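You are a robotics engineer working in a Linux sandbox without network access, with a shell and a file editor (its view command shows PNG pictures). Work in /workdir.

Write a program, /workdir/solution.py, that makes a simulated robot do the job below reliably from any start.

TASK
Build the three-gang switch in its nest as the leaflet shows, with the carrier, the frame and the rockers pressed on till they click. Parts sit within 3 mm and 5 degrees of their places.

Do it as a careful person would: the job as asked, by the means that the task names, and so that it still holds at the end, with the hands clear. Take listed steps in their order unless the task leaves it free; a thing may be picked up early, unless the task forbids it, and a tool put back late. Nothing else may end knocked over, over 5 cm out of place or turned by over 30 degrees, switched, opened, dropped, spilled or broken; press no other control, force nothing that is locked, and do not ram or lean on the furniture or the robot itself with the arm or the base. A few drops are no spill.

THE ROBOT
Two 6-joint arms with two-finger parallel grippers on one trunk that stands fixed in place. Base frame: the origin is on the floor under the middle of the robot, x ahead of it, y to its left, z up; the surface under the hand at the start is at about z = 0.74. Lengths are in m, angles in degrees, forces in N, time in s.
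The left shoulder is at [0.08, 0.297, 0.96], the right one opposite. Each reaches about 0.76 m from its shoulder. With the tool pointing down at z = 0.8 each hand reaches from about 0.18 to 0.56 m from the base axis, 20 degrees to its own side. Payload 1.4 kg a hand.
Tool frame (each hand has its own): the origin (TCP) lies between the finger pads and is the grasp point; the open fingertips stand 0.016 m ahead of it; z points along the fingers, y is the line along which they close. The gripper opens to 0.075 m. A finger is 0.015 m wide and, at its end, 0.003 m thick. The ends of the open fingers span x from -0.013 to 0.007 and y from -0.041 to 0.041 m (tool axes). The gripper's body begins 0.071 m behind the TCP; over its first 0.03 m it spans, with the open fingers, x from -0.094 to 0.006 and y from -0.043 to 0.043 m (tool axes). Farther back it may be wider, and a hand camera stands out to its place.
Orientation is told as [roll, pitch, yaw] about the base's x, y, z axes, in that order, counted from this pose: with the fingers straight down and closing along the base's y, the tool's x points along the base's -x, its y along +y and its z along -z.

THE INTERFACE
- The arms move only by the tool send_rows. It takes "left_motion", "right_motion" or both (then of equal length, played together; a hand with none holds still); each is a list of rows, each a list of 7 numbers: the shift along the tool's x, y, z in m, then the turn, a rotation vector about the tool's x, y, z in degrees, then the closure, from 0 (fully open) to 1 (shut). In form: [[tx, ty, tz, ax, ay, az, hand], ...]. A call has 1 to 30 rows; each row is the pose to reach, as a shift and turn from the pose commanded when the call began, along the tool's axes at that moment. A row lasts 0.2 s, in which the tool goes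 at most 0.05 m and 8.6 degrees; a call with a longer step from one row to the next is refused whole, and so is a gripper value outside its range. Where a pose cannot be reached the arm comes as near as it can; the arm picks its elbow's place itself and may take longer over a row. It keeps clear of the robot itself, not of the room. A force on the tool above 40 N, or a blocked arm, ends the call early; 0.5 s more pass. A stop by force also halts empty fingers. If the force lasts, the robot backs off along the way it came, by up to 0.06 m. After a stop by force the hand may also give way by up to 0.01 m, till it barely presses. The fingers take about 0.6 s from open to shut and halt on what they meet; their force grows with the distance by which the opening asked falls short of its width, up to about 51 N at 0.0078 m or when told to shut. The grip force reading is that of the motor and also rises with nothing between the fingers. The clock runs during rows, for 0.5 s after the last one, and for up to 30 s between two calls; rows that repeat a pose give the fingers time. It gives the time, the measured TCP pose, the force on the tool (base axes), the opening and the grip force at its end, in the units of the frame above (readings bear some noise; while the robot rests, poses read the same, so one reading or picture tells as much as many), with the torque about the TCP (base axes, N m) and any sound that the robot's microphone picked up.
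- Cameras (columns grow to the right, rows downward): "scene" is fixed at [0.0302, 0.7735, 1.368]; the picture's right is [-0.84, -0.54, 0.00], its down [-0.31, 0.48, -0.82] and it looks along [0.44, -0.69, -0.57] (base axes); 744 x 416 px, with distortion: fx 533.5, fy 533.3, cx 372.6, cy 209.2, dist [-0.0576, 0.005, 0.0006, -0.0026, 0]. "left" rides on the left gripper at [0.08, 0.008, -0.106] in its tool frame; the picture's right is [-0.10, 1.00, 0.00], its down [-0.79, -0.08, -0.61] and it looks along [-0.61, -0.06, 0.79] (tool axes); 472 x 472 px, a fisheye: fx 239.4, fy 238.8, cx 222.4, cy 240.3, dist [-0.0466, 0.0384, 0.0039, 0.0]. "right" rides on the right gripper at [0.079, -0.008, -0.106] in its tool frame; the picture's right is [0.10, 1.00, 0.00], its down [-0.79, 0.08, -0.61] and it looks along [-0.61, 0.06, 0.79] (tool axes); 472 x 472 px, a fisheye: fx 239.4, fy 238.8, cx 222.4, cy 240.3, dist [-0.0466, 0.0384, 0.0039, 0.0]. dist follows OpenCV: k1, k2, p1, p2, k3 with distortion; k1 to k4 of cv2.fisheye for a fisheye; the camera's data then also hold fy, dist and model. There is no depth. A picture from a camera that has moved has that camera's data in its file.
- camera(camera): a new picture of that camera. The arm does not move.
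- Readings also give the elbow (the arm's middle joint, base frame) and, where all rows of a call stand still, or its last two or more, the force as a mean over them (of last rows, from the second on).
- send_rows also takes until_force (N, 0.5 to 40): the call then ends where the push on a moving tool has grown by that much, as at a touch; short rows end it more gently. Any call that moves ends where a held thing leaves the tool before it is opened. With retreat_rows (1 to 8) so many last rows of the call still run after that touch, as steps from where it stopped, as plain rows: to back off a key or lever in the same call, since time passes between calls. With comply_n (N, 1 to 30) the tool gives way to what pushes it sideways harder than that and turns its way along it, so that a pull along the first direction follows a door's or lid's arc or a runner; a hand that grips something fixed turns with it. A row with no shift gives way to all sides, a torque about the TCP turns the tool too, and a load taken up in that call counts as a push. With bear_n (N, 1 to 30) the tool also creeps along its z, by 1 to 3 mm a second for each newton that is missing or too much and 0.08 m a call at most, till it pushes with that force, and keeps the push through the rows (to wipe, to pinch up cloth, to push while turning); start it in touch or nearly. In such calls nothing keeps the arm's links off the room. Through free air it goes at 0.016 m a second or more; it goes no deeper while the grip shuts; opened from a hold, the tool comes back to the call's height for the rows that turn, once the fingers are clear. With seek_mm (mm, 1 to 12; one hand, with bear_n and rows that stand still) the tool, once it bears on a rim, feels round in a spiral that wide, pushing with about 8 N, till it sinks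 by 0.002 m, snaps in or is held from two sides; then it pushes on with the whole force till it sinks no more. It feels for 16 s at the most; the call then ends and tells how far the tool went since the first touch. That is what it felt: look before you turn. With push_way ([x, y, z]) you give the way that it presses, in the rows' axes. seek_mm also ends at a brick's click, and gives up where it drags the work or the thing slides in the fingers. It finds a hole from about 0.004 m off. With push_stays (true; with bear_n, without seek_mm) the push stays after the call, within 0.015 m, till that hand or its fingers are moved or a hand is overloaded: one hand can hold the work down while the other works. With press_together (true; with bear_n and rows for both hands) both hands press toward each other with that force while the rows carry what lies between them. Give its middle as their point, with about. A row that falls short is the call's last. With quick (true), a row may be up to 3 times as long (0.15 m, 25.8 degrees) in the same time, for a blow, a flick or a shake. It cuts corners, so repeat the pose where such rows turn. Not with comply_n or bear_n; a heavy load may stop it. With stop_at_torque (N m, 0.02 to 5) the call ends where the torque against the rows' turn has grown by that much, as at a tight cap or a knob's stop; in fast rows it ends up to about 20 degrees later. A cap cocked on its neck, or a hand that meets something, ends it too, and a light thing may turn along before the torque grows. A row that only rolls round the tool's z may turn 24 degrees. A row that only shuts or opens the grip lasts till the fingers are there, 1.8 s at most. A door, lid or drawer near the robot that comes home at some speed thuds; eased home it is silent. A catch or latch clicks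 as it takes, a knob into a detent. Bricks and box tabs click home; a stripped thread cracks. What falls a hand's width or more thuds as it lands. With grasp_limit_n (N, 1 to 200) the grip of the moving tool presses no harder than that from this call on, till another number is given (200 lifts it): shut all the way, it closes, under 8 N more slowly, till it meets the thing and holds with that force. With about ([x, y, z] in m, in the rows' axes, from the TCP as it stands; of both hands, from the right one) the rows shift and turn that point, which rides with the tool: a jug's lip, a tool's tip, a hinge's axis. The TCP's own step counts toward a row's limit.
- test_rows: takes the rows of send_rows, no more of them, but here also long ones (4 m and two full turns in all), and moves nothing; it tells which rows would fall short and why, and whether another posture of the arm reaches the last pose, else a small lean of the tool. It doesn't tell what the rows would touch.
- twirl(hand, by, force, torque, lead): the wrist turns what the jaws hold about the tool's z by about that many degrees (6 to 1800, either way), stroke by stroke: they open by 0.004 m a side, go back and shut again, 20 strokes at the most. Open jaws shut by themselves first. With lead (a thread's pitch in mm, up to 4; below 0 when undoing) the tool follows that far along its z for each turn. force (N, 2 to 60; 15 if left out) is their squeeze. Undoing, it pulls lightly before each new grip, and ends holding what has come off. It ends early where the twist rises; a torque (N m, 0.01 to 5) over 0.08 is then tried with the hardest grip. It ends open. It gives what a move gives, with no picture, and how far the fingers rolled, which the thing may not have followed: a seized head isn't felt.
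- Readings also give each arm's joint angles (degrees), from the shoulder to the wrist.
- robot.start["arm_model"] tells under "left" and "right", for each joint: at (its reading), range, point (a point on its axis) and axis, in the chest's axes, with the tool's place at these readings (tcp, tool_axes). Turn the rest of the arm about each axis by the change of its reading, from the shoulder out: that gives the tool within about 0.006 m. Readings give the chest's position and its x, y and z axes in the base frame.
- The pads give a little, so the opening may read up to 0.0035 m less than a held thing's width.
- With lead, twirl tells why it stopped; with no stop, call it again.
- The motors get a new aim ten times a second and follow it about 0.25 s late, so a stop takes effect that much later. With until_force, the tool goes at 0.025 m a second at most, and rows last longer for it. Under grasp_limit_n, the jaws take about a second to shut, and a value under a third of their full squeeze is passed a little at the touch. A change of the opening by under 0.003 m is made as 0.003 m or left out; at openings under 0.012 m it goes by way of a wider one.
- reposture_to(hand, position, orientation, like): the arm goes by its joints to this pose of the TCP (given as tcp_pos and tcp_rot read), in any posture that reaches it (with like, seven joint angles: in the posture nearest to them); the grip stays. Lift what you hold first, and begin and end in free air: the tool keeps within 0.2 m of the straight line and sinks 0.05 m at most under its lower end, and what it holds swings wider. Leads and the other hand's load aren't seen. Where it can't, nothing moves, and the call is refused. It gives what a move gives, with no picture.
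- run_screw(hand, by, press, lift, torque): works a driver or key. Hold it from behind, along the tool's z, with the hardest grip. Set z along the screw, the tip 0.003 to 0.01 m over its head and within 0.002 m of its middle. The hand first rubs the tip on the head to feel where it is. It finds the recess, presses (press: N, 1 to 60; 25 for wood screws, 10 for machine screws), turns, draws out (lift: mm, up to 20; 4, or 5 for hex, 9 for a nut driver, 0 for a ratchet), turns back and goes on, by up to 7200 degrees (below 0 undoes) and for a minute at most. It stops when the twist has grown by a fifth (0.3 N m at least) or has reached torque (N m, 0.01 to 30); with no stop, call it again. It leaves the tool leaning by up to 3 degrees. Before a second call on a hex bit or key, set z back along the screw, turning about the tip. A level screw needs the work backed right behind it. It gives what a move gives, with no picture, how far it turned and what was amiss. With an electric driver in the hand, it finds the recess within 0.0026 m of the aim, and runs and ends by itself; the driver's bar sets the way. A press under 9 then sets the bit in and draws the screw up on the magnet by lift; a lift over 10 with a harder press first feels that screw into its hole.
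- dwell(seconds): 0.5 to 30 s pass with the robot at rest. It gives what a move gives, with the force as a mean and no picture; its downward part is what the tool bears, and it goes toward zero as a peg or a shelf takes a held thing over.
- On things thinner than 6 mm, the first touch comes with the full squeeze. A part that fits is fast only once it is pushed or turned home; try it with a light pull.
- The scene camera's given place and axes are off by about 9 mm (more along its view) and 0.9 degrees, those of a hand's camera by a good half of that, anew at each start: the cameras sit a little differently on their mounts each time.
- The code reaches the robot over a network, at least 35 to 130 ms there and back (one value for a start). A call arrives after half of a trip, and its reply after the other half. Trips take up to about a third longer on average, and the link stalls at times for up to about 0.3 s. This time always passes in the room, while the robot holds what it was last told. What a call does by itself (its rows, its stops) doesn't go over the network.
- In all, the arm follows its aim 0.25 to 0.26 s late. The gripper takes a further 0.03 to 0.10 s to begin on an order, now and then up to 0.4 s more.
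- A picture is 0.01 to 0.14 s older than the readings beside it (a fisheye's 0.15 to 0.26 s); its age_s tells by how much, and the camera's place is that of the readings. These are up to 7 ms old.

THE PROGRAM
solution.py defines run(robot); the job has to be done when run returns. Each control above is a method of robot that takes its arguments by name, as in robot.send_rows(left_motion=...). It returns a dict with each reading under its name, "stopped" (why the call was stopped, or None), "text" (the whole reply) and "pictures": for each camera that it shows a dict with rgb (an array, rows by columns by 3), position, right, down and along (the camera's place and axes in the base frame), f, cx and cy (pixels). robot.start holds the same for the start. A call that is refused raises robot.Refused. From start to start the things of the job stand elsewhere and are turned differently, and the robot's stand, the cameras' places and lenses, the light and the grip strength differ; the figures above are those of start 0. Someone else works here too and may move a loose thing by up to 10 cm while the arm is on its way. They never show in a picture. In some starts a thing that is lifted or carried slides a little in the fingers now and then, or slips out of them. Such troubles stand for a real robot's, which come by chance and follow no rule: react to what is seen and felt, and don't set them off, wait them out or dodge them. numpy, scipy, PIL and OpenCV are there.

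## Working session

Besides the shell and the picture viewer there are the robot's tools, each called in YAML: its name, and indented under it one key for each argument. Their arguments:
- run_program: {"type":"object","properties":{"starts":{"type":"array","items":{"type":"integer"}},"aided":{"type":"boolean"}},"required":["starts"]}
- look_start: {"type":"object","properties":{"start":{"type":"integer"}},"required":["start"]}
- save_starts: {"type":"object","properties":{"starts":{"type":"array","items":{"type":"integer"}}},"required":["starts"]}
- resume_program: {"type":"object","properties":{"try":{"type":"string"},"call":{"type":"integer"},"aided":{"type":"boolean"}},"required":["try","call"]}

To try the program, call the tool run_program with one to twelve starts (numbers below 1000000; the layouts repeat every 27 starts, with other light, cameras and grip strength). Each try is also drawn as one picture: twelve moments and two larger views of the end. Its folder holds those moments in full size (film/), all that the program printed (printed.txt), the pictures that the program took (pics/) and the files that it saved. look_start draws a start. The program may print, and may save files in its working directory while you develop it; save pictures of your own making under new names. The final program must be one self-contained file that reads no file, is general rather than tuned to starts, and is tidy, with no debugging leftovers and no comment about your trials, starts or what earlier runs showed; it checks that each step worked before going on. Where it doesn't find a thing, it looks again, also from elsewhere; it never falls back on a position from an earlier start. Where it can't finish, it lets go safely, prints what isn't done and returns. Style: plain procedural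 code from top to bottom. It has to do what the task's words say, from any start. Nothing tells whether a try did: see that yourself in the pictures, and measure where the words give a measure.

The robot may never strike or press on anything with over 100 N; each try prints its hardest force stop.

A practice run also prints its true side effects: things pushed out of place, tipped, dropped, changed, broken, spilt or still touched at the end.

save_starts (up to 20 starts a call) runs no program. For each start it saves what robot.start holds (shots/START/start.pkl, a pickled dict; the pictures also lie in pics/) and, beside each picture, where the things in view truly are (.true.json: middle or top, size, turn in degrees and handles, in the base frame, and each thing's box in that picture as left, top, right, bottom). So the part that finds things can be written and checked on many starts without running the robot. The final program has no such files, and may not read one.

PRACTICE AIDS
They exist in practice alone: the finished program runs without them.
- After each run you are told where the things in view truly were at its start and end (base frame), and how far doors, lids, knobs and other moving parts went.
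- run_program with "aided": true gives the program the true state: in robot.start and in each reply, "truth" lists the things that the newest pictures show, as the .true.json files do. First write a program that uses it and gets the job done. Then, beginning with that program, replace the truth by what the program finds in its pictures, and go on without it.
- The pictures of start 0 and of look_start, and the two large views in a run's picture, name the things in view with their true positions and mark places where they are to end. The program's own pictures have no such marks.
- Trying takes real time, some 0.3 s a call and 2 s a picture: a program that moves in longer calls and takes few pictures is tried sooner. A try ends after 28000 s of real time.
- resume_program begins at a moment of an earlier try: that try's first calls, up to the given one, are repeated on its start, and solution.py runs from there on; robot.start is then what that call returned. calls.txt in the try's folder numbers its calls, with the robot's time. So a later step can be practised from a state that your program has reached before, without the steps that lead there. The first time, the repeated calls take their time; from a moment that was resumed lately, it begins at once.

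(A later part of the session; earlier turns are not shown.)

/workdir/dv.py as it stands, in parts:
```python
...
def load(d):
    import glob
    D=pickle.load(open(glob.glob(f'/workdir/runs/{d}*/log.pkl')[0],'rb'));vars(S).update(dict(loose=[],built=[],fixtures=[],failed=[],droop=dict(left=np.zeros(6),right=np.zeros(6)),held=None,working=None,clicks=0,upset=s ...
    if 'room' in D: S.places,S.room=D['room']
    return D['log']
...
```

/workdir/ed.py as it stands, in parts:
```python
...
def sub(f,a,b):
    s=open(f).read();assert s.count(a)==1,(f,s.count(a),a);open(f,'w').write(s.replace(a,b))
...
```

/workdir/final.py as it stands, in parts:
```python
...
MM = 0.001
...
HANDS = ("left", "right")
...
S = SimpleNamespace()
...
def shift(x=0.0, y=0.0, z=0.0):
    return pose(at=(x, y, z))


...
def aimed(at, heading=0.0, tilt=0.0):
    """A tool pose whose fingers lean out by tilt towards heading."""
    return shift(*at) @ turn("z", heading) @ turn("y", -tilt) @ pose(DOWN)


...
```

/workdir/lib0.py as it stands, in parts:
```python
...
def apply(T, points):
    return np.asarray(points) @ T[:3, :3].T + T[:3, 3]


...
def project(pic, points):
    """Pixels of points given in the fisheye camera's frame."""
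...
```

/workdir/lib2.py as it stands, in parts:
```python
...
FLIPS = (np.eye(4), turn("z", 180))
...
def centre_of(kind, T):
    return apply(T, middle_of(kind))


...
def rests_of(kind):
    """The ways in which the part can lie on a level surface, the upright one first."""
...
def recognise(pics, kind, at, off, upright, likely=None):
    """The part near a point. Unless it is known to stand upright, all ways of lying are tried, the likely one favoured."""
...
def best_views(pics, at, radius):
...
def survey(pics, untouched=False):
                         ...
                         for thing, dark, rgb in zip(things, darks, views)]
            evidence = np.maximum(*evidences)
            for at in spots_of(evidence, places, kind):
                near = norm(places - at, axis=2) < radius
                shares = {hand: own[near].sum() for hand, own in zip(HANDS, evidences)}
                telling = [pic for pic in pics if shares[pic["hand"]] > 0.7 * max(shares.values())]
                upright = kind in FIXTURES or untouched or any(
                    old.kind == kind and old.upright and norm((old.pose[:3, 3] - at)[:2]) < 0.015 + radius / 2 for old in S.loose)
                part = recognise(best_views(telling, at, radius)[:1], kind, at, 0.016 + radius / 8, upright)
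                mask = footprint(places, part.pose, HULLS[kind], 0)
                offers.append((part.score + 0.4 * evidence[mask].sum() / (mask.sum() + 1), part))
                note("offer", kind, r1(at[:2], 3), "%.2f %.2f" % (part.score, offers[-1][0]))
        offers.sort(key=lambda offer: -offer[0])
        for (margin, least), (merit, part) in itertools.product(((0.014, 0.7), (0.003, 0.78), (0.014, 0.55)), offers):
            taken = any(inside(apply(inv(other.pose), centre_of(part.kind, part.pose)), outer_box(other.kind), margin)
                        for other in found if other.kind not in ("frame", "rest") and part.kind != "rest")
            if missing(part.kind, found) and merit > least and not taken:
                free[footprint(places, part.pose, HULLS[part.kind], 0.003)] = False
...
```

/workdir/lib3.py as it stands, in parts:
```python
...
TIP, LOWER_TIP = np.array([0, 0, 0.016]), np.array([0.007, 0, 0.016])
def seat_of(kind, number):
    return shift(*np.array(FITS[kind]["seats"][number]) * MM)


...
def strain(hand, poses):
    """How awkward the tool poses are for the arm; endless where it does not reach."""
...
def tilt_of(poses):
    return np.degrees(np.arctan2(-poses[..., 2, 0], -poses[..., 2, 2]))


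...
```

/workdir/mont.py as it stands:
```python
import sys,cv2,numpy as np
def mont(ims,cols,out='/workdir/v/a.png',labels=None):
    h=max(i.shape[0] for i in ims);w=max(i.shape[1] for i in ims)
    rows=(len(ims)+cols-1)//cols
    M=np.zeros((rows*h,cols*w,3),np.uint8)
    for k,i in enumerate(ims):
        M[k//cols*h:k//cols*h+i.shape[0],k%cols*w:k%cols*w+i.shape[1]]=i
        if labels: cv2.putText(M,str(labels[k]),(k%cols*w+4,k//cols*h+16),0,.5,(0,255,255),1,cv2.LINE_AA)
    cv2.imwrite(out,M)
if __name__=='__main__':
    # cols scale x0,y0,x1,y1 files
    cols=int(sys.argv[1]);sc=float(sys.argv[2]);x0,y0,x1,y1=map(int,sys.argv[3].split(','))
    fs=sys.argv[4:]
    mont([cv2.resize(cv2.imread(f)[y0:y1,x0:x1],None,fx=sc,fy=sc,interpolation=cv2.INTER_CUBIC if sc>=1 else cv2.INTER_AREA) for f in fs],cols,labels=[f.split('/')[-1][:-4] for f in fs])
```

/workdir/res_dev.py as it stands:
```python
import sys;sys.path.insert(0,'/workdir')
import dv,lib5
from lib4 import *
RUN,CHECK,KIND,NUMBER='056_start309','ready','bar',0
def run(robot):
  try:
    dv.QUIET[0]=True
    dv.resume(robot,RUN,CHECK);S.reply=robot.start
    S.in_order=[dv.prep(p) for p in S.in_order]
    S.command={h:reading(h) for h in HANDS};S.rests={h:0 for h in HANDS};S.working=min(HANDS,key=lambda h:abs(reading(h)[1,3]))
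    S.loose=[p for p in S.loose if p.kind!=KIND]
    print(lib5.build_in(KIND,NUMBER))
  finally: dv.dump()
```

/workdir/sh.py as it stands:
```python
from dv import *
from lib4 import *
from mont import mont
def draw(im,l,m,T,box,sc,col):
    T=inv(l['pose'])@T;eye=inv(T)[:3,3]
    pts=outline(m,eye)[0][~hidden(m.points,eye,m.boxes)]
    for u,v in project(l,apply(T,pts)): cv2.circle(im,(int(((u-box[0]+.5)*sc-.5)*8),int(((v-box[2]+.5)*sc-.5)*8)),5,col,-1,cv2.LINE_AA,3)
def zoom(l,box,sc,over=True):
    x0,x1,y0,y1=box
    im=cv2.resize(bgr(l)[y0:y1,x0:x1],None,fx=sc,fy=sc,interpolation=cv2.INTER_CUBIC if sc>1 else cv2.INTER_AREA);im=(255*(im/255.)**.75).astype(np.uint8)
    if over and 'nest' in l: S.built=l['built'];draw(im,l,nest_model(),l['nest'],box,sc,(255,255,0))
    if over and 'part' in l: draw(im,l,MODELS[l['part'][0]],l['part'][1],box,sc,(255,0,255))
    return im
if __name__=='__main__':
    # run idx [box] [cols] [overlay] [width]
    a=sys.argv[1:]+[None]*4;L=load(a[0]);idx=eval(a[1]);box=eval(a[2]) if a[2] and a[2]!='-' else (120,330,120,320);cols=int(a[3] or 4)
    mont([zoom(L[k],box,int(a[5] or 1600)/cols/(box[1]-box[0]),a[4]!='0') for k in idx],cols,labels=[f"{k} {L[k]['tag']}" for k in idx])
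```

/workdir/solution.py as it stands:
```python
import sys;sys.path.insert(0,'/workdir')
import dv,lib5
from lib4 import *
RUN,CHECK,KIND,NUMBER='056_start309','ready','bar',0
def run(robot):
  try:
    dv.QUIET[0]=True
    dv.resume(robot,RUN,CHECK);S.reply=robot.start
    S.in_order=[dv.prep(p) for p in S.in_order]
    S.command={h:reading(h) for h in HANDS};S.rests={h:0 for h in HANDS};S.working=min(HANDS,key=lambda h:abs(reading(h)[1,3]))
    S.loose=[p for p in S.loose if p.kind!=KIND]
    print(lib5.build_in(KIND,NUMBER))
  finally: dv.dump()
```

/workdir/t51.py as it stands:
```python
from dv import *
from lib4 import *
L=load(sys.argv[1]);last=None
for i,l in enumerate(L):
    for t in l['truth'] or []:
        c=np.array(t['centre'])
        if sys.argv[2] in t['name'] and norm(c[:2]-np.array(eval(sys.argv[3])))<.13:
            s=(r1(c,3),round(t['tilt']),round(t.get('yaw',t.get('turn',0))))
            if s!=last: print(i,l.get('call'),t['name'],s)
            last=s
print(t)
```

resume_program:
  try: "056_start309"
  call: 112
  aided: true

```text
start 309: the program ran to its end; ended at 546 s after 120 calls; force stops 0; side effects: none; picture: runs/057_start309/film.png
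truly, at the start (base frame, m): common bar middle [0.446, 0.107, 0.749], turned -9.0 degrees; neon lamp block middle [0.491, 0.037, 0.749], turned 122.0 degrees; screw terminal middle [0.585, 0.181, 0.749], turned 57.0 degrees; seesaw contact middle [0.593, 0.11, 0.749], turned -121.0 degrees; plunger toggle middle [0.697, -0.227, 0.753], turned -117.0 degrees; screw terminal middle [0.557, 0.118, 0.749], turned -165.0 degrees; seesaw contact middle [0.538, 0.054, 0.749], turned -53.0 degrees; plunger toggle middle [0.529, -0.349, 0.753], turned -169.0 degrees; screw terminal middle [0.446, 0.009, 0.749], turned 99.0 degrees; seesaw contact middle [0.473, 0.307, 0.749], turned -141.0 degrees; plunger toggle middle [0.564, -0.509, 0.753], turned -173.0 degrees; toggle carrier middle [0.366, 0.01, 0.749], turned 114.0 degrees; gold frame middle [0.352, -0.209, 0.744], turned 48.0 degrees; white rocker middle [0.406, -0.271, 0.746], turned -64.0 degrees; white rocker middle [0.617, -0.02, 0.746], turned -168.0 degrees; white rocker middle [0.519, -0.185, 0.746], turned -88.0 degrees
truly, at the end (base frame, m): common bar middle [0.535, -0.07, 0.763], turned 90.0 degrees; neon lamp block middle [0.491, 0.037, 0.749], turned 122.0 degrees; screw terminal middle [0.585, 0.181, 0.749], turned 57.0 degrees; seesaw contact middle [0.593, 0.11, 0.749], turned -121.0 degrees; screw terminal middle [0.557, 0.118, 0.749], turned -165.0 degrees; seesaw contact middle [0.538, 0.054, 0.749], turned -53.0 degrees; plunger toggle middle [0.529, -0.349, 0.753], turned -169.0 degrees; screw terminal middle [0.446, 0.009, 0.749], turned 99.0 degrees; seesaw contact middle [0.473, 0.307, 0.749], turned -141.0 degrees; plunger toggle middle [0.564, -0.509, 0.753], turned -173.0 degrees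; toggle carrier middle [0.365, 0.01, 0.749], turned 114.0 degrees; gold frame middle [0.352, -0.209, 0.744], turned 48.0 degrees; white rocker middle [0.406, -0.271, 0.746], turned -64.0 degrees; white rocker middle [0.617, -0.02, 0.746], turned -168.0 degrees; white rocker middle [0.519, -0.185, 0.746], turned -88.0 degrees; switch housing middle [0.518, -0.07, 0.757], turned -90.0 degrees
True
```

```bash
cd /workdir; grep -v " nest \| offer \|settle" runs/057_start309/notes.txt | cut -c1-160 | head -40; sed -i "s/^RUN,CHECK,KIND,NUMBER=.*/RUN,CHECK,KIND,NUMBER='056_start306','done terminal1','lamp',0/" res_dev.py; cp res_dev.py solution.py
```

```text
127/15 SURVEY [('bar', 1)]
161/31 SURVEY []
165/33 rests [0.35, 0.52, 0.42]
165/33 close bar 0.48 [0.391, 0.039] up 0.0 [0.005, 0.01, 0.0]
165/33 FOUND bar [1.02, 0.95, 0.93, 0.97] [0.393, 0.044, 0.759] up 0.28
165/33 PLAN bar 0 14.3 r sk0 way -90 tilt -24 tip [-0.0, -2.2, 7.5] -> [0.34, -0.4] 165 up 1.0
170/33 off [-0.4, -0.7, -0.7] jump [0.5, -0.4, 0.2] w -1.2
171/34 shut 0.46 [0.3 -0.2 -1.6|-0.3 0.4 0.5]
175/35 held 0.48 0.53 0.88 [-0.0 0.1 1.0|-0.3 4.9 0.4] 
176/35 laid [-1.6 0.3 1.9|-0.2 0.4 -0.2]
183/37 rests [0.89, 0.43, 0.72]
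183/37 close bar 0.85 [0.341, -0.401] up 1.0 [-0.002, 0.0, -0.0]
183/37 PLAN bar 0 2.7 r sk0 way 180 tilt 18 tip [-2.7, 0.0, 12.0] 
186/38 pre 0.96 [0.6 -0.3 -0.3|0.2 -0.5 -0.1]
190/38 off [-0.4, 0.1, -0.4] jump [0.4, 0.3, 0.2] w -1.2
191/39 shut 0.80 [-0.1 0.0 0.4|0.0 0.1 0.1]
== held bar0 call 192 t 512
195/40 held 0.69 0.77 0.79 [-0.1 0.0 0.3|-0.0 0.2 0.1] 
198/41 miss [1.3 -0.2 1.7|-0.8 0.1 -0.0]
206/44 after [0.79, 0.77, 0.56, 0.48, 0.44, 0.39, 0.38] warm 0.87 [0.2 -0.1 -0.0|0.2 0.2 -0.0]
206/44 RESULT bar 0 -0.0 0
```

resume_program:
  try: "056_start306"
  call: 602
  aided: true

```text
start 306: the program ran to its end; ended at 1701 s after 127 calls; force stops 0; side effects: none; picture: runs/058_start306/film.png
truly, at the start (base frame, m): common bar middle [0.51, 0.555, 0.749], turned 119.0 degrees; neon lamp block middle [0.639, 0.235, 0.749], turned 142.0 degrees; screw terminal middle [0.593, 0.112, 0.749], turned -104.0 degrees; seesaw contact middle [0.407, 0.085, 0.749], turned 99.0 degrees; plunger toggle middle [0.427, 0.181, 0.753], turned 172.0 degrees; screw terminal middle [0.45, 0.045, 0.749], turned 5.0 degrees; seesaw contact middle [0.363, 0.142, 0.749], turned -15.0 degrees; plunger toggle middle [0.502, -0.143, 0.753], turned -117.0 degrees; screw terminal middle [0.514, 0.352, 0.749], turned -156.0 degrees; seesaw contact middle [0.299, 0.214, 0.749], turned -106.0 degrees; plunger toggle middle [0.603, -0.188, 0.753], turned 110.0 degrees; toggle carrier middle [0.371, 0.387, 0.749], turned -65.0 degrees; gold frame middle [0.372, -0.108, 0.744], turned 64.0 degrees; white rocker middle [0.64, 0.297, 0.746], turned -151.0 degrees; white rocker middle [0.657, 0.139, 0.746], turned -85.0 degrees; white rocker middle [0.535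, -0.038, 0.746], turned -136.0 degrees
truly, at the end (base frame, m): common bar middle [0.536, 0.13, 0.763], turned 90.0 degrees; neon lamp block middle [0.518, 0.086, 0.763], turned 90.0 degrees; screw terminal middle [0.501, 0.16, 0.763], turned -90.0 degrees; seesaw contact middle [0.518, 0.16, 0.763], turned 90.0 degrees; plunger toggle middle [0.427, 0.181, 0.753], turned 172.0 degrees; screw terminal middle [0.501, 0.13, 0.763], turned 90.0 degrees; seesaw contact middle [0.518, 0.1, 0.763], turned -90.0 degrees; plunger toggle middle [0.502, -0.143, 0.753], turned -117.0 degrees; screw terminal middle [0.501, 0.1, 0.763], turned -90.0 degrees; seesaw contact middle [0.519, 0.13, 0.763], turned -90.0 degrees; plunger toggle middle [0.603, -0.188, 0.753], turned 110.0 degrees; toggle carrier middle [0.371, 0.387, 0.749], turned -65.0 degrees; gold frame middle [0.372, -0.108, 0.744], turned 64.0 degrees; white rocker middle [0.64, 0.297, 0.746], turned -151.0 degrees; white rocker middle [0.657, 0.139, 0.746], turned -85.0 degrees; white rocker middle [0.535, -0.038, 0.746], turned -136.0 degrees
True
```

```bash
cd /workdir; grep -v " nest \| offer \|settle" runs/058_start306/notes.txt | cut -c1-160 | head -30; cat build.py; cat top.txt; python build.py; wc final.py; grep -n "note(\|checkpoint\|r1(\|tw(\|print(\|open(\|pickle\|truth" final.py; awk 'length>140' final.py | cut -c1-170
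```

```text
525/15 SURVEY []
530/17 rests [0.73, 0.75, 0.46, 0.76]
530/17 close lamp 0.72 [0.408, 0.092] up -1.0 [-0.002, -0.001, -0.0]
530/17 PLAN lamp 0 16.4 l sk0 way 90 tilt -144 tip [0.0, 3.0, 7.5] -> [0.34, 0.16] 150 up -0.5
532/18 pre 0.69 [0.4 -5.5 0.8|-0.1 0.1 1.0]
536/18 off [-0.2, 1.3, -0.2] jump [-0.1, -0.3, 0.2] w -1.2
537/19 shut 0.44 [1.8 -0.1 -1.6|-0.0 -0.0 -0.0]
541/20 held 0.61 0.66 0.75 [-0.3 0.8 0.7|-0.0 -0.9 0.0] 
542/20 laid [-4.9 -6.5 -6.4|0.2 -0.9 0.7]
549/22 rests [0.76, 0.66, 0.5, 0.8]
549/22 close lamp 0.80 [0.344, 0.158] up -1.0 [0.005, 0.007, -0.001]
549/22 PLAN lamp 0 16.4 l sk0 way 90 tilt 162 tip [0.0, 0.0, 9.0] -> [0.34, 0.19] -0 up -0.5
552/23 pre 0.75 [1.4 -0.9 -0.0|0.0 0.1 -0.6]
556/23 off [0.7, 0.3, -0.2] jump [-0.0, 0.0, -0.1] w -1.0
557/24 shut 0.70 [0.1 0.2 0.1|-0.0 -0.0 0.0]
561/25 held 0.82 0.54 0.89 [-0.3 0.0 -0.4|0.0 1.7 -0.0] 
562/25 laid [2.7 -0.7 -1.1|0.3 0.5 0.1]
569/27 rests [0.73, 0.8, 0.47, 0.72]
569/27 close lamp 0.76 [0.343, 0.179] up 0.0 [0.001, 0.005, -0.003]
569/27 PLAN lamp 0 9.5 l sk0 way 90 tilt 66 tip [0.0, 0.0, 7.5] -> [0.4, 0.1] -75 up 0.9
571/28 pre 0.73 [1.4 -0.0 -1.3|-0.0 -2.7 0.0]
576/28 off [0.5, -0.6, 1.1] jump [-0.1, 0.7, 0.1] w -1.0
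577/29 shut 0.65 [-1.1 -0.0 -0.4|-0.0 0.0 0.0]
581/30 held 0.74 0.42 0.86 [0.4 0.0 0.4|-0.0 -8.1 0.0] 
582/30 laid [1.2 0.1 1.3|-0.0 -0.4 -0.1]
589/32 rests [0.82, 0.57, 0.47, 0.75]
589/32 close lamp 0.78 [0.404, 0.1] up 1.0 [-0.004, -0.002, -0.002]
589/32 PLAN lamp 0 2.8 l sk0 way 180 tilt 12 tip [-4.0, 0.0, 10.5] 
591/33 pre 0.79 [-1.0 1.6 0.3|-0.1 0.0 -0.7]
596/33 off [0.5, -0.9, 1.1] jump [-0.0, 0.1, 0.0] w -1.1
"""concatenate lib0..lib5 into final.py without dev lines"""
import re,ast,sys
src=''
for k in range(6):
    s=open(f'lib{k}.py').read()
    s=re.sub(r'^from lib\d import \*\n','',s,flags=re.M)
    s=s.replace('from scipy.spatial import ConvexHull\n','') if k else s
    src+=('\n\n' if k else '')+s.strip('\n')+'\n'
src=src.replace('from scipy.spatial.transform','from scipy.spatial import ConvexHull\nfrom scipy.spatial.transform',1)
src=''.join(l for l in src.splitlines(True) if not re.match(r'\s*(note|checkpoint)\(',l) and not l.rstrip().endswith('# dev'))
src=re.sub(r'\n{4,}','\n\n\n',src)
src=open('top.txt').read()+src
open('final.py','w').write(src)
tree=ast.parse(src)
# unused names
names=[n.id for n in ast.walk(tree) if isinstance(n,ast.Name) and isinstance(n.ctx,ast.Load)]
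for n in tree.body:
    for t in ([n.name] if isinstance(n,ast.FunctionDef) else [x.id for x in ast.walk(n) if isinstance(x,ast.Name) and isinstance(x.ctx,ast.Store)] if isinstance(n,ast.Assign) else []):
        if t not in names and t not in('run','_'): print('unused',t)
import builtins
defined={n.name for n in ast.walk(tree) if isinstance(n,ast.FunctionDef)}|{x.id for x in ast.walk(tree) if isinstance(x,ast.Name) and isinstance(x.ctx,ast.Store)}|{a.arg for a in ast.walk(tree) if isinstance(a,ast.arg)}|{(a.asname or a.name) for a in ast.walk(tree) if isinstance(a,ast.alias)}|set(dir(builtins))
print('undefined',set(names)-defined)
for f in tree.body:
    if isinstance(f,ast.FunctionDef):
        st={x.id for x in ast.walk(f) if isinstance(x,ast.Name) and isinstance(x.ctx,ast.Store)}|{a.arg for a in f.args.args}
        ld={x.id for x in ast.walk(f) if isinstance(x,ast.Name) and isinstance(x.ctx,ast.Load)}|{x.target.id for x in ast.walk(f) if isinstance(x,ast.AugAssign) and isinstance(x.target,ast.Name)}
        if st-ld-{'_'}: print('unused in',f.name,st-ld-{'_'})
print(len(src.splitlines()),'lines; longest',max(map(len,src.splitlines())))
"""Builds the three-gang switch in its nest.

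The hand cameras and arms are first calibrated on the fingers and on the nest, and the table is surveyed. Each part is
then gripped, landed on the rim of its seat, worked in under a light push, pressed till it clicks where it has a catch,
and checked by sight. A part that is lost, toppled or out of reach is looked for and laid ready anew.
"""
undefined set()
2276 lines; longest 142
  2276  15178 111767 final.py
1116:def footprint(places, T, boxes, margin):
1141:    mat[large & ~footprint(places, S.nest, NEST_BOXES, 0.05) | (places[..., 0] > 0.82)] = 0
1162:    free, found = (S.room > 0.005) & ~footprint(places, S.nest, NEST_BOXES, 0.003), []
1177:                mask = footprint(places, part.pose, HULLS[kind], 0)
1184:                free[footprint(places, part.pose, HULLS[part.kind], 0.003)] = False
2276:    print("Not built in: " + ", ".join(left) if left else "The switch is built.")
        tools = np.array([ground @ aimed((tilt / 10 * MM, middle, (3 + tilt / 10) * MM), 0, tilt) @ shift(*-TIP) for tilt in range(0, 58, 3)])
    options = [(float(strain(hand, S.nest @ T)) + tilt / 15, hand, T) for hand, flip, tilt in itertools.product(HANDS, FLIPS, range(6, 48, 3))
    more = np.maximum((new - cv2.dilate(old, np.ones((3, 3)))) / [0.1, 0.1, 0.22], (cv2.erode(old, np.ones((3, 3))) - new) / [0.1, 0.1, 0.5])
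```

```bash
cd /workdir; python t51.py 058_start306 lamp "(0.42,0.12)" | cut -c1-200; python sh.py 058_start306 "[16,17,21,22,26,27,31,32]" "(170,290,130,250)" 4 0 1400
```

```text
0 490 neon lamp block ([0.417, 0.087, 0.747], 90, 44)
19 537 neon lamp block ([0.418, 0.087, 0.747], 90, 45)
20 541 neon lamp block ([0.354, 0.158, 0.753], 151, 149)
21 547 neon lamp block ([0.361, 0.162, 0.749], 180, 150)
25 561 neon lamp block ([0.352, 0.175, 0.763], 119, 0)
26 567 neon lamp block ([0.356, 0.181, 0.747], 90, 0)
29 577 neon lamp block ([0.356, 0.182, 0.747], 90, 0)
30 581 neon lamp block ([0.409, 0.098, 0.759], 21, 105)
31 587 neon lamp block ([0.408, 0.094, 0.749], 0, 105)
34 597 neon lamp block ([0.409, 0.094, 0.749], 1, 105)
35 600 neon lamp block ([0.516, 0.089, 0.783], 1, 87)
36 603 neon lamp block ([0.519, 0.085, 0.766], 1, 87)
37 607 neon lamp block ([0.518, 0.086, 0.763], 0, 90)
{'name': 'white rocker', 'centre': [0.535, -0.038, 0.746], 'size': [0.029, 0.044, 0.012], 'yaw': -136.0, 'tilt': 0, 'foot_top_z': [0.74, 0.752]}
```

View /workdir/v/a.png

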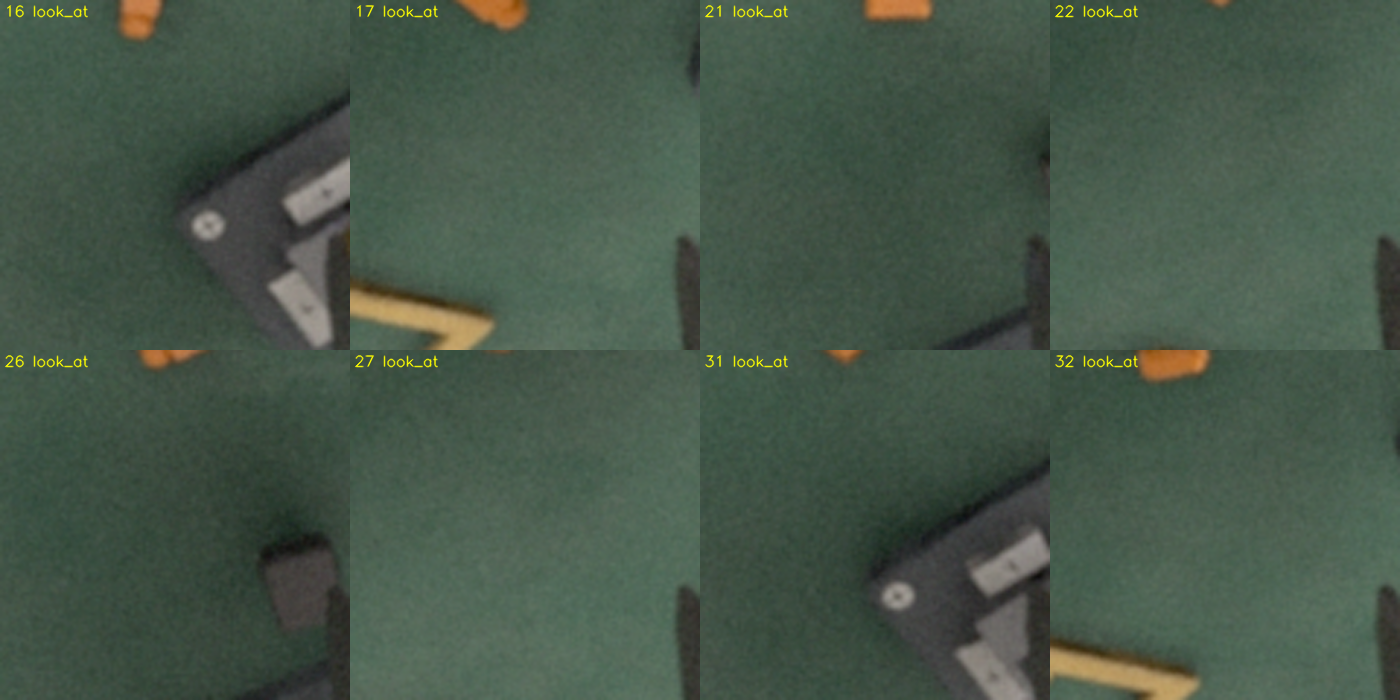

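```bash
cd /workdir; cat > t57.py <<'EOF'
from dv import *
from lib4 import *
from sh import zoom
from mont import mont
L=load(sys.argv[1]);ims=[];R=int(sys.argv[3]) if len(sys.argv)>3 else 22
for i in eval(sys.argv[2]):
    kind,T=L[i]['part']
    for k in (i-1,i):
        p=L[k];u,v=project(p,apply(inv(p['pose']),centre_of(kind,T))).astype(int)
        ims.append(zoom(p,(u-R,u+R,v-R,v+R),176//R,False));ims.append(zoom(dict(p,part=(kind,T)),(u-R,u+R,v-R,v+R),176//R))
mont(ims,4)
EOF
python t57.py 058_start306 "[17,22,27,32]"
```

```text
(no output)
```

View /workdir/v/a.png

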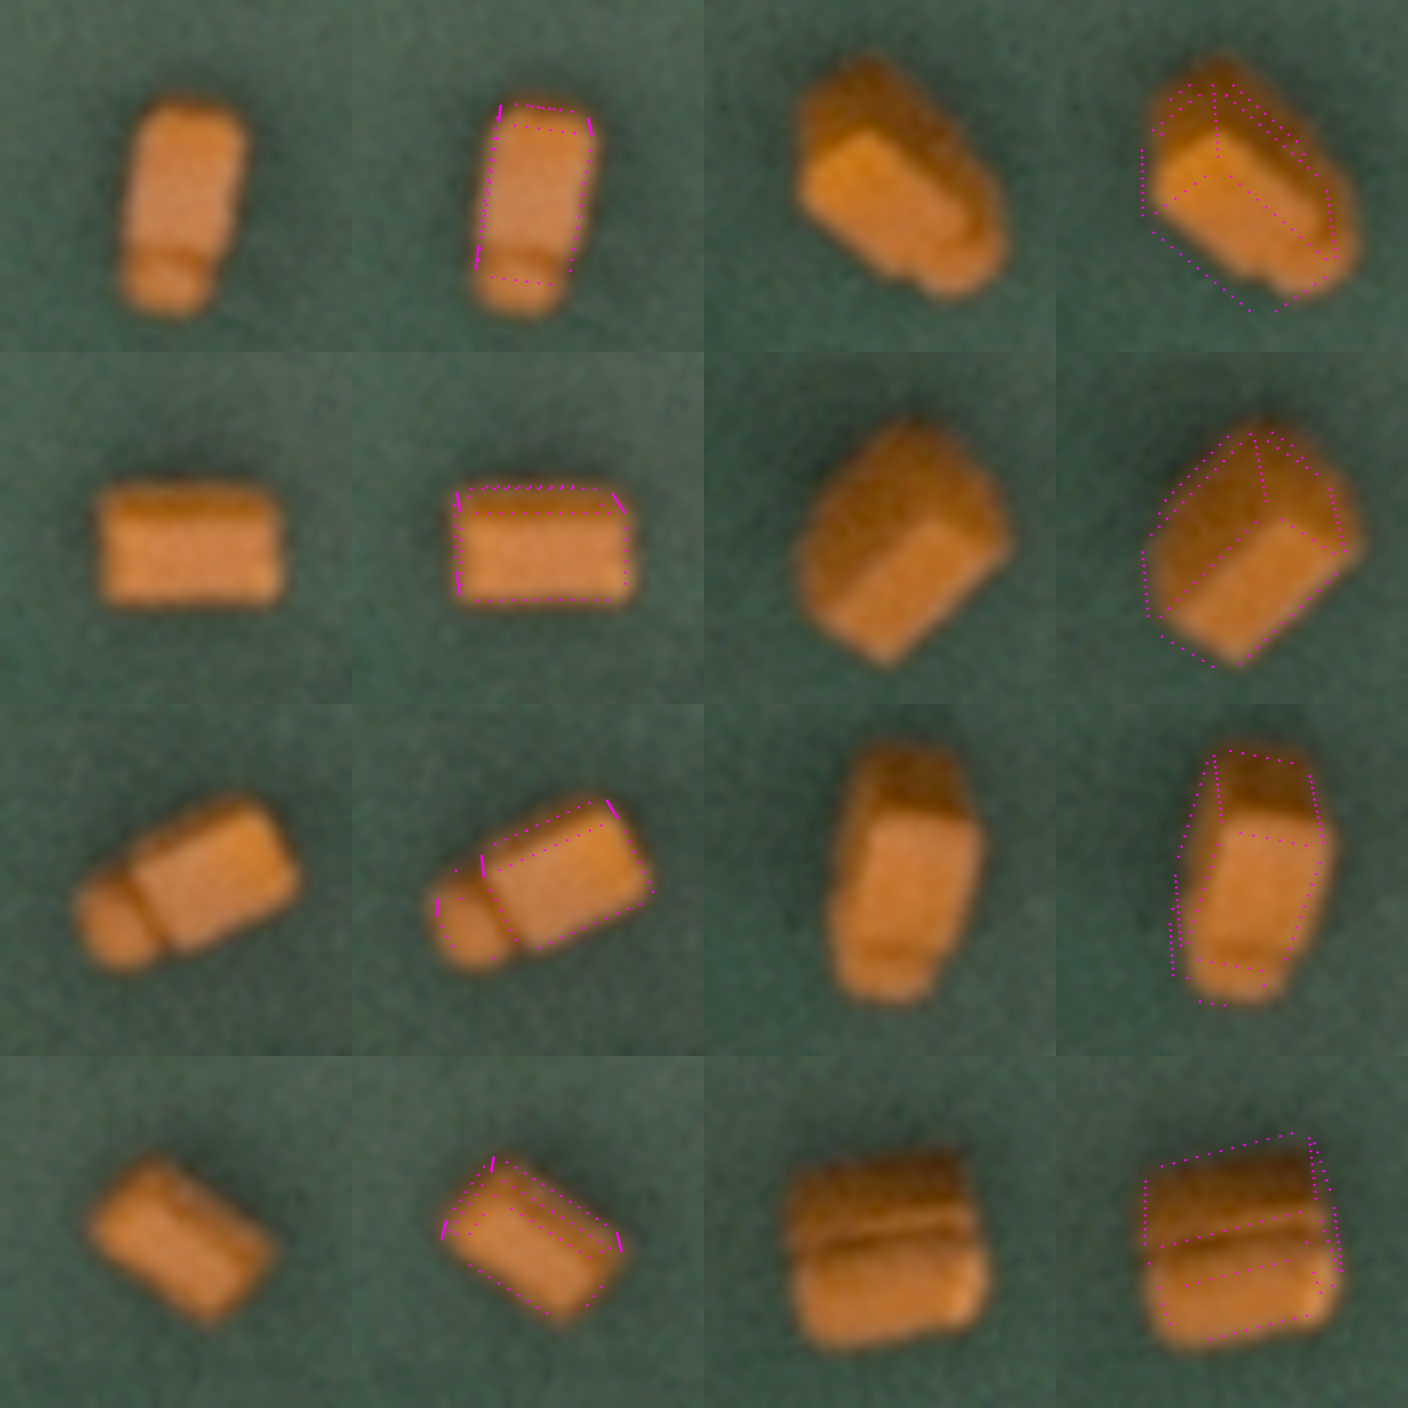

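```bash
cd /workdir; cat > e7.py <<'EOF'
from ed import *
sub('lib2.py','''                part = recognise(best_views(telling, at, radius)[:1], kind, at, 0.016 + radius / 8, upright)
''','''                likely = None if S.failed else rests_of(kind)[0]
                part = recognise(best_views(telling, at, radius)[:1], kind, at, 0.016 + radius / 8, upright, likely)
''')
sub('lib3.py','''        tools = np.array([ground @ aimed((tilt / 10 * MM, middle, (3 + tilt / 10) * MM), 0, tilt) @ shift(*-TIP) for tilt in range(0, 58, 3)])
''','''        tools = np.array([ground @ aimed((tilt / 10 * MM, middle, (3 + tilt / 10) * MM), 0, tilt) @ shift(*-TIP)
                          for tilt in range(0, 58, 3)])
''')
sub('lib4.py','''    options = [(float(strain(hand, S.nest @ T)) + tilt / 15, hand, T) for hand, flip, tilt in itertools.product(HANDS, FLIPS, range(6, 48, 3))
               for T in [top @ flip @ aimed((0, 0, 0), 0, tilt) @ shift(*-LOWER_TIP)]]
    _, hand, T = min(options, key=lambda option: option[0])
''','''    tools = [top @ flip @ aimed((0, 0, 0), 0, tilt) @ shift(*-LOWER_TIP) for flip in FLIPS for tilt in range(6, 48, 3)]
    hand, T = min(itertools.product(HANDS, tools), key=lambda way: strain(way[0], S.nest @ way[1]) + abs(tilt_of(way[1])) / 15)
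''')
sub('lib4.py','''    more = np.maximum((new - cv2.dilate(old, np.ones((3, 3)))) / [0.1, 0.1, 0.22], (cv2.erode(old, np.ones((3, 3))) - new) / [0.1, 0.1, 0.5])
''','''    more = np.maximum((new - cv2.dilate(old, np.ones((3, 3)))) / [0.1, 0.1, 0.22],
                      (cv2.erode(old, np.ones((3, 3))) - new) / [0.1, 0.1, 0.5])
''')
EOF
python e7.py; python - <<'EOF'
import sys;sys.path.insert(0,'/workdir')
from dv import *
from lib4 import *
for f in FLIPS:
  print([round(float(tilt_of(seat_of('rocker',0)@f@aimed((0,0,0),0,t)@shift(*-LOWER_TIP)))) for t in (6,21,45)])
EOF
python build.py; cp final.py solution.py; for k in 0 1 2 3 4 5; do cp lib$k.py bak/lib${k}_059.py; done; cp final.py bak/final_059.py
```

```text
[6, 21, 45]
[6, 21, 45]
undefined set()
2278 lines; longest 138
```

run_program:
  starts: [400,401,402,403,404,405,406,407]
  aided: false

```text
start 400: the program ran to its end; ended at 1649 s after 696 calls; force stops 0; side effects: none; picture: runs/059_start400/film.png
truly, at the start (base frame, m): common bar middle [0.302, 0.19, 0.749], turned 47.0 degrees; neon lamp block middle [0.479, 0.13, 0.749], turned -27.0 degrees; screw terminal middle [0.515, 0.216, 0.749], turned 12.0 degrees; seesaw contact middle [0.329, 0.096, 0.749], turned -99.0 degrees; plunger toggle middle [0.452, 0.078, 0.753], turned -152.0 degrees; screw terminal middle [0.567, 0.335, 0.749], turned -59.0 degrees; seesaw contact middle [0.469, 0.338, 0.749], turned 90.0 degrees; plunger toggle middle [0.519, 0.169, 0.753], turned -134.0 degrees; screw terminal middle [0.683, -0.02, 0.749], turned 124.0 degrees; seesaw contact middle [0.657, 0.258, 0.749], turned -151.0 degrees; plunger toggle middle [0.416, -0.206, 0.753], turned -153.0 degrees; toggle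 carrier middle [0.534, 0.272, 0.749], turned -2.0 degrees; gold frame middle [0.343, -0.011, 0.744], turned 128.0 degrees; white rocker middle [0.679, -0.218, 0.746], turned -94.0 degrees; white rocker middle [0.621, -0.027, 0.746], turned 111.0 degrees; white rocker middle [0.504, -0.094, 0.746], turned 21.0 degrees
truly, at the end (base frame, m): toggle carrier middle [0.518, 0.03, 0.769], turned -90.0 degrees; gold frame middle [0.518, 0.03, 0.779], turned 90.0 degrees; white rocker middle [0.517, 0.06, 0.786], turned 90.0 degrees; white rocker middle [0.518, 0.0, 0.786], turned 90.0 degrees; white rocker middle [0.518, 0.03, 0.786], turned 90.0 degrees; frame rest middle [0.508, -0.32, 0.747], turned -90.0 degrees
The switch is built.

start 401: the program ran to its end; ended at 1758 s after 715 calls; force stops 0; side effects: none; picture: runs/059_start401/film.png
truly, at the start (base frame, m): common bar middle [0.436, 0.296, 0.749], turned 30.0 degrees; neon lamp block middle [0.537, 0.203, 0.749], turned 29.0 degrees; screw terminal middle [0.627, 0.057, 0.749], turned 27.0 degrees; seesaw contact middle [0.69, 0.075, 0.749], turned -121.0 degrees; plunger toggle middle [0.394, -0.3, 0.753], turned -31.0 degrees; screw terminal middle [0.593, 0.193, 0.749], turned 95.0 degrees; seesaw contact middle [0.496, 0.174, 0.749], turned 37.0 degrees; plunger toggle middle [0.689, -0.142, 0.753], turned -107.0 degrees; screw terminal middle [0.363, 0.325, 0.749], turned 27.0 degrees; seesaw contact middle [0.288, 0.103, 0.749], turned -137.0 degrees; plunger toggle middle [0.6, 0.149, 0.753], turned -49.0 degrees; toggle carrier middle [0.616, 0.369, 0.749], turned -164.0 degrees; gold frame middle [0.476, -0.439, 0.744], turned 147.0 degrees; white rocker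 middle [0.784, -0.242, 0.746], turned -75.0 degrees; white rocker middle [0.417, 0.069, 0.746], turned 72.0 degrees; white rocker middle [0.402, -0.068, 0.746], turned 94.0 degrees
truly, at the end (base frame, m): toggle carrier middle [0.518, 0.03, 0.769], turned 90.0 degrees; gold frame middle [0.518, 0.03, 0.779], turned -90.0 degrees; white rocker middle [0.518, 0.06, 0.786], turned -88.0 degrees; white rocker middle [0.518, 0.0, 0.786], turned 92.0 degrees; white rocker middle [0.518, 0.03, 0.786], turned 91.0 degrees; frame rest middle [0.508, -0.32, 0.747], turned -90.0 degrees
The switch is built.

start 402: the program ran to its end; ended at 1785 s after 739 calls; force stops 0; side effects: none; picture: runs/059_start402/film.png
truly, at the start (base frame, m): common bar middle [0.392, 0.191, 0.749], turned -106.0 degrees; neon lamp block middle [0.745, 0.243, 0.749], turned 0.0 degrees; screw terminal middle [0.42, 0.082, 0.749], turned -38.0 degrees; seesaw contact middle [0.37, -0.109, 0.749], turned -121.0 degrees; plunger toggle middle [0.451, -0.133, 0.753], turned 27.0 degrees; screw terminal middle [0.601, 0.407, 0.749], turned 95.0 degrees; seesaw contact middle [0.623, 0.081, 0.749], turned 106.0 degrees; plunger toggle middle [0.345, -0.046, 0.753], turned -51.0 degrees; screw terminal middle [0.519, 0.155, 0.749], turned -75.0 degrees; seesaw contact middle [0.568, 0.145, 0.749], turned -105.0 degrees; plunger toggle middle [0.391, -0.005, 0.753], turned 14.0 degrees; toggle carrier middle [0.604, 0.298, 0.749], turned -173.0 degrees; gold frame middle [0.45, -0.204, 0.744], turned 0.0 degrees; white rocker middle [0.623, 0.004, 0.746], turned 108.0 degrees; white rocker middle [0.622, -0.35, 0.746], turned 95.0 degrees; white rocker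 middle [0.484, -0.084, 0.746], turned 78.0 degrees
truly, at the end (base frame, m): toggle carrier middle [0.518, 0.03, 0.769], turned 89.0 degrees; gold frame middle [0.518, 0.03, 0.779], turned 90.0 degrees; white rocker middle [0.518, 0.06, 0.786], turned 92.0 degrees; white rocker middle [0.518, 0.0, 0.786], turned 91.0 degrees; white rocker middle [0.518, 0.03, 0.786], turned 91.0 degrees; frame rest middle [0.508, -0.32, 0.747], turned -90.0 degrees
The switch is built.

start 403: the program ran to its end; ended at 1730 s after 695 calls; force stops 0; side effects: none; picture: runs/059_start403/film.png
truly, at the start (base frame, m): common bar middle [0.306, 0.283, 0.749], turned -169.0 degrees; neon lamp block middle [0.621, 0.183, 0.749], turned 157.0 degrees; screw terminal middle [0.628, 0.11, 0.749], turned -18.0 degrees; seesaw contact middle [0.585, 0.189, 0.749], turned 119.0 degrees; plunger toggle middle [0.547, -0.089, 0.753], turned 135.0 degrees; screw terminal middle [0.672, 0.172, 0.749], turned -61.0 degrees; seesaw contact middle [0.542, 0.157, 0.749], turned 135.0 degrees; plunger toggle middle [0.32, -0.157, 0.753], turned -8.0 degrees; screw terminal middle [0.47, 0.186, 0.749], turned 59.0 degrees; seesaw contact middle [0.624, 0.302, 0.749], turned -112.0 degrees; plunger toggle middle [0.278, -0.001, 0.753], turned -142.0 degrees; toggle carrier middle [0.533, 0.382, 0.749], turned -119.0 degrees; gold frame middle [0.78, -0.281, 0.744], turned 163.0 degrees; white rocker middle [0.367, -0.013, 0.746], turned -101.0 degrees; white rocker middle [0.493, -0.147, 0.746], turned 125.0 degrees; white rocker middle [0.401, 0.085, 0.746], turned 147.0 degrees
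truly, at the end (base frame, m): toggle carrier middle [0.518, 0.03, 0.769], turned 90.0 degrees; gold frame middle [0.518, 0.03, 0.779], turned -90.0 degrees; white rocker middle [0.518, 0.0, 0.786], turned -92.0 degrees; white rocker middle [0.518, 0.06, 0.786], turned 92.0 degrees; white rocker middle [0.518, 0.03, 0.786], turned 91.0 degrees; frame rest middle [0.508, -0.32, 0.747], turned -90.0 degrees
The switch is built.

start 404: the program ran to its end; ended at 1619 s after 643 calls; force stops 0; side effects: none; picture: runs/059_start404/film.png
truly, at the start (base frame, m): common bar middle [0.695, 0.224, 0.749], turned -48.0 degrees; neon lamp block middle [0.619, -0.1, 0.749], turned 179.0 degrees; screw terminal middle [0.333, -0.151, 0.749], turned -154.0 degrees; seesaw contact middle [0.591, -0.036, 0.749], turned 75.0 degrees; plunger toggle middle [0.548, -0.239, 0.753], turned -35.0 degrees; screw terminal middle [0.565, 0.131, 0.749], turned 157.0 degrees; seesaw contact middle [0.426, 0.051, 0.749], turned 158.0 degrees; plunger toggle middle [0.675, -0.01, 0.753], turned -151.0 degrees; screw terminal middle [0.485, 0.273, 0.749], turned -19.0 degrees; seesaw contact middle [0.666, 0.124, 0.749], turned -163.0 degrees; plunger toggle middle [0.47, -0.331, 0.753], turned 111.0 degrees; toggle carrier middle [0.399, 0.225, 0.749], turned -3.0 degrees; gold frame middle [0.297, -0.336, 0.744], turned 40.0 degrees; white rocker middle [0.424, -0.095, 0.746], turned 137.0 degrees; white rocker middle [0.509, 0.059, 0.746], turned -70.0 degrees; white rocker middle [0.352, -0.05, 0.746], turned 101.0 degrees
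truly, at the end (base frame, m): plunger toggle middle [0.517, -0.101, 0.773], turned -91.0 degrees; plunger toggle middle [0.518, -0.071, 0.773], turned -90.0 degrees; toggle carrier middle [0.518, -0.07, 0.769], turned -90.0 degrees; gold frame middle [0.518, -0.07, 0.779], turned 90.0 degrees; white rocker middle [0.518, -0.1, 0.786], turned -91.0 degrees; white rocker middle [0.518, -0.04, 0.786], turned -90.0 degrees; white rocker middle [0.518, -0.07, 0.786], turned 90.0 degrees; frame rest middle [0.508, -0.42, 0.747], turned -90.0 degrees; toggle holder middle [0.618, -0.27, 0.751], turned -90.0 degrees
The switch is built.

start 405: the program ran to its end; ended at 2355 s after 887 calls; force stops 1, the hardest at 41 N; side effects: none; picture: runs/059_start405/film.png
truly, at the start (base frame, m): common bar middle [0.653, 0.076, 0.749], turned 15.0 degrees; neon lamp block middle [0.644, 0.028, 0.749], turned 40.0 degrees; screw terminal middle [0.6, 0.144, 0.749], turned -125.0 degrees; seesaw contact middle [0.326, 0.359, 0.749], turned -108.0 degrees; plunger toggle middle [0.542, -0.225, 0.753], turned -173.0 degrees; screw terminal middle [0.53, 0.501, 0.749], turned -2.0 degrees; seesaw contact middle [0.453, 0.32, 0.749], turned 1.0 degrees; plunger toggle middle [0.378, -0.369, 0.753], turned 17.0 degrees; screw terminal middle [0.635, 0.348, 0.749], turned -46.0 degrees; seesaw contact middle [0.545, 0.161, 0.749], turned 6.0 degrees; plunger toggle middle [0.685, -0.1, 0.753], turned 121.0 degrees; toggle carrier middle [0.367, 0.029, 0.749], turned -115.0 degrees; gold frame middle [0.41, -0.134, 0.744], turned 74.0 degrees; white rocker middle [0.677, -0.05, 0.746], turned -100.0 degrees; white rocker middle [0.612, -0.038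, 0.746], turned -159.0 degrees; white rocker middle [0.36, -0.086, 0.746], turned 22.0 degrees
truly, at the end (base frame, m): toggle carrier middle [0.518, 0.03, 0.769], turned -90.0 degrees; gold frame middle [0.518, 0.03, 0.779], turned -90.0 degrees; white rocker middle [0.518, 0.06, 0.786], turned 91.0 degrees; white rocker middle [0.518, 0.0, 0.786], turned -90.0 degrees; white rocker middle [0.518, 0.03, 0.786], turned -89.0 degrees; frame rest middle [0.508, -0.32, 0.747], turned -90.0 degrees
The switch is built.

start 406: the program ran to its end; ended at 1798 s after 719 calls; force stops 0; side effects: none; picture: runs/059_start406/film.png
truly, at the start (base frame, m): common bar middle [0.467, 0.367, 0.749], turned 105.0 degrees; neon lamp block middle [0.567, 0.134, 0.749], turned -114.0 degrees; screw terminal middle [0.495, -0.117, 0.749], turned 171.0 degrees; seesaw contact middle [0.635, 0.442, 0.749], turned 152.0 degrees; plunger toggle middle [0.362, -0.048, 0.753], turned 148.0 degrees; screw terminal middle [0.656, 0.192, 0.749], turned 142.0 degrees; seesaw contact middle [0.309, 0.12, 0.749], turned 17.0 degrees; plunger toggle middle [0.32, -0.101, 0.753], turned 64.0 degrees; seesaw contact middle [0.419, -0.019, 0.749], turned -109.0 degrees; plunger toggle middle [0.531, -0.085, 0.753], turned -92.0 degrees; toggle carrier middle [0.282, 0.246, 0.749], turned 59.0 degrees; gold frame middle [0.325, -0.363, 0.744], turned 37.0 degrees; white rocker middle [0.285, 0.01, 0.746], turned 129.0 degrees; white rocker middle [0.447, 0.13, 0.746], turned 39.0 degrees; white rocker middle [0.512, -0.186, 0.746], turned -90.0 degrees; switch housing middle [0.518, 0.03, 0.757], turned -90.0 degrees
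truly, at the end (base frame, m): toggle carrier middle [0.518, 0.03, 0.769], turned -90.0 degrees; gold frame middle [0.518, 0.03, 0.779], turned 90.0 degrees; white rocker middle [0.518, 0.03, 0.786], turned 88.0 degrees; white rocker middle [0.518, 0.0, 0.786], turned 89.0 degrees; white rocker middle [0.517, 0.06, 0.786], turned -90.0 degrees; frame rest middle [0.508, -0.32, 0.747], turned -90.0 degrees
The switch is built.

start 407: the program ran to its end; ended at 1711 s after 666 calls; force stops 0; side effects: none; picture: runs/059_start407/film.png
truly, at the start (base frame, m): common bar middle [0.553, 0.157, 0.749], turned 162.0 degrees; neon lamp block middle [0.632, 0.235, 0.749], turned -19.0 degrees; screw terminal middle [0.539, -0.143, 0.749], turned -109.0 degrees; seesaw contact middle [0.691, -0.13, 0.749], turned 8.0 degrees; plunger toggle middle [0.616, 0.081, 0.753], turned 13.0 degrees; screw terminal middle [0.635, -0.045, 0.749], turned -168.0 degrees; seesaw contact middle [0.471, 0.194, 0.749], turned -98.0 degrees; plunger toggle middle [0.345, -0.078, 0.753], turned 72.0 degrees; screw terminal middle [0.581, -0.017, 0.749], turned -54.0 degrees; seesaw contact middle [0.384, 0.107, 0.749], turned 65.0 degrees; plunger toggle middle [0.633, 0.148, 0.753], turned 171.0 degrees; toggle carrier middle [0.552, 0.412, 0.749], turned -38.0 degrees; gold frame middle [0.367, -0.237, 0.744], turned -68.0 degrees; white rocker middle [0.634, -0.317, 0.746], turned 27.0 degrees; white rocker middle [0.384, 0.055, 0.746], turned -161.0 degrees; white rocker middle [0.436, -0.121, 0.746], turned -179.0 degrees
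truly, at the end (base frame, m): toggle carrier middle [0.518, 0.03, 0.769], turned -90.0 degrees; gold frame middle [0.518, 0.03, 0.779], turned 90.0 degrees; white rocker middle [0.518, 0.06, 0.786], turned 92.0 degrees; white rocker middle [0.518, 0.03, 0.786], turned 92.0 degrees; white rocker middle [0.518, 0.0, 0.786], turned -90.0 degrees; frame rest middle [0.508, -0.32, 0.747], turned -90.0 degrees
The switch is built.
```

```bash
cd /workdir; cmp solution.py final.py && cmp final.py bak/final_059.py && echo same; ls runs | tail -9; ls runs/059_start405 runs/059_start405/film; ls runs/059_start405/pics | wc -l; ls runs/059_start405/pics | head -8; head -5 runs/059_start405/calls.txt; grep -v "send_rows$\|camera$" runs/059_start405/calls.txt | head; df -h /workdir | tail -1
```

```text
same
058_start306
059_start400
059_start401
059_start402
059_start403
059_start404
059_start405
059_start406
059_start407
runs/059_start405:
calls.txt
film
film.png
pics
printed.txt
solution.py

runs/059_start405/film:
00_0s.png
01_51s.png
02_107s.png
03_205s.png
04_329s.png
05_512s.png
06_831s.png
07_1028s.png
08_1273s.png
09_1573s.png
10_1941s.png
11_2355s.png
550
000_left.json
000_left.png
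000_right.json
000_right.png
000_scene.json
000_scene.png
006_left.json
006_left.png
1 3.4 s send_rows
2 5.7 s send_rows
3 8.3 s send_rows
4 9.4 s send_rows
5 9.5 s camera
/dev/vda        252G   23G   59G  29% /
```

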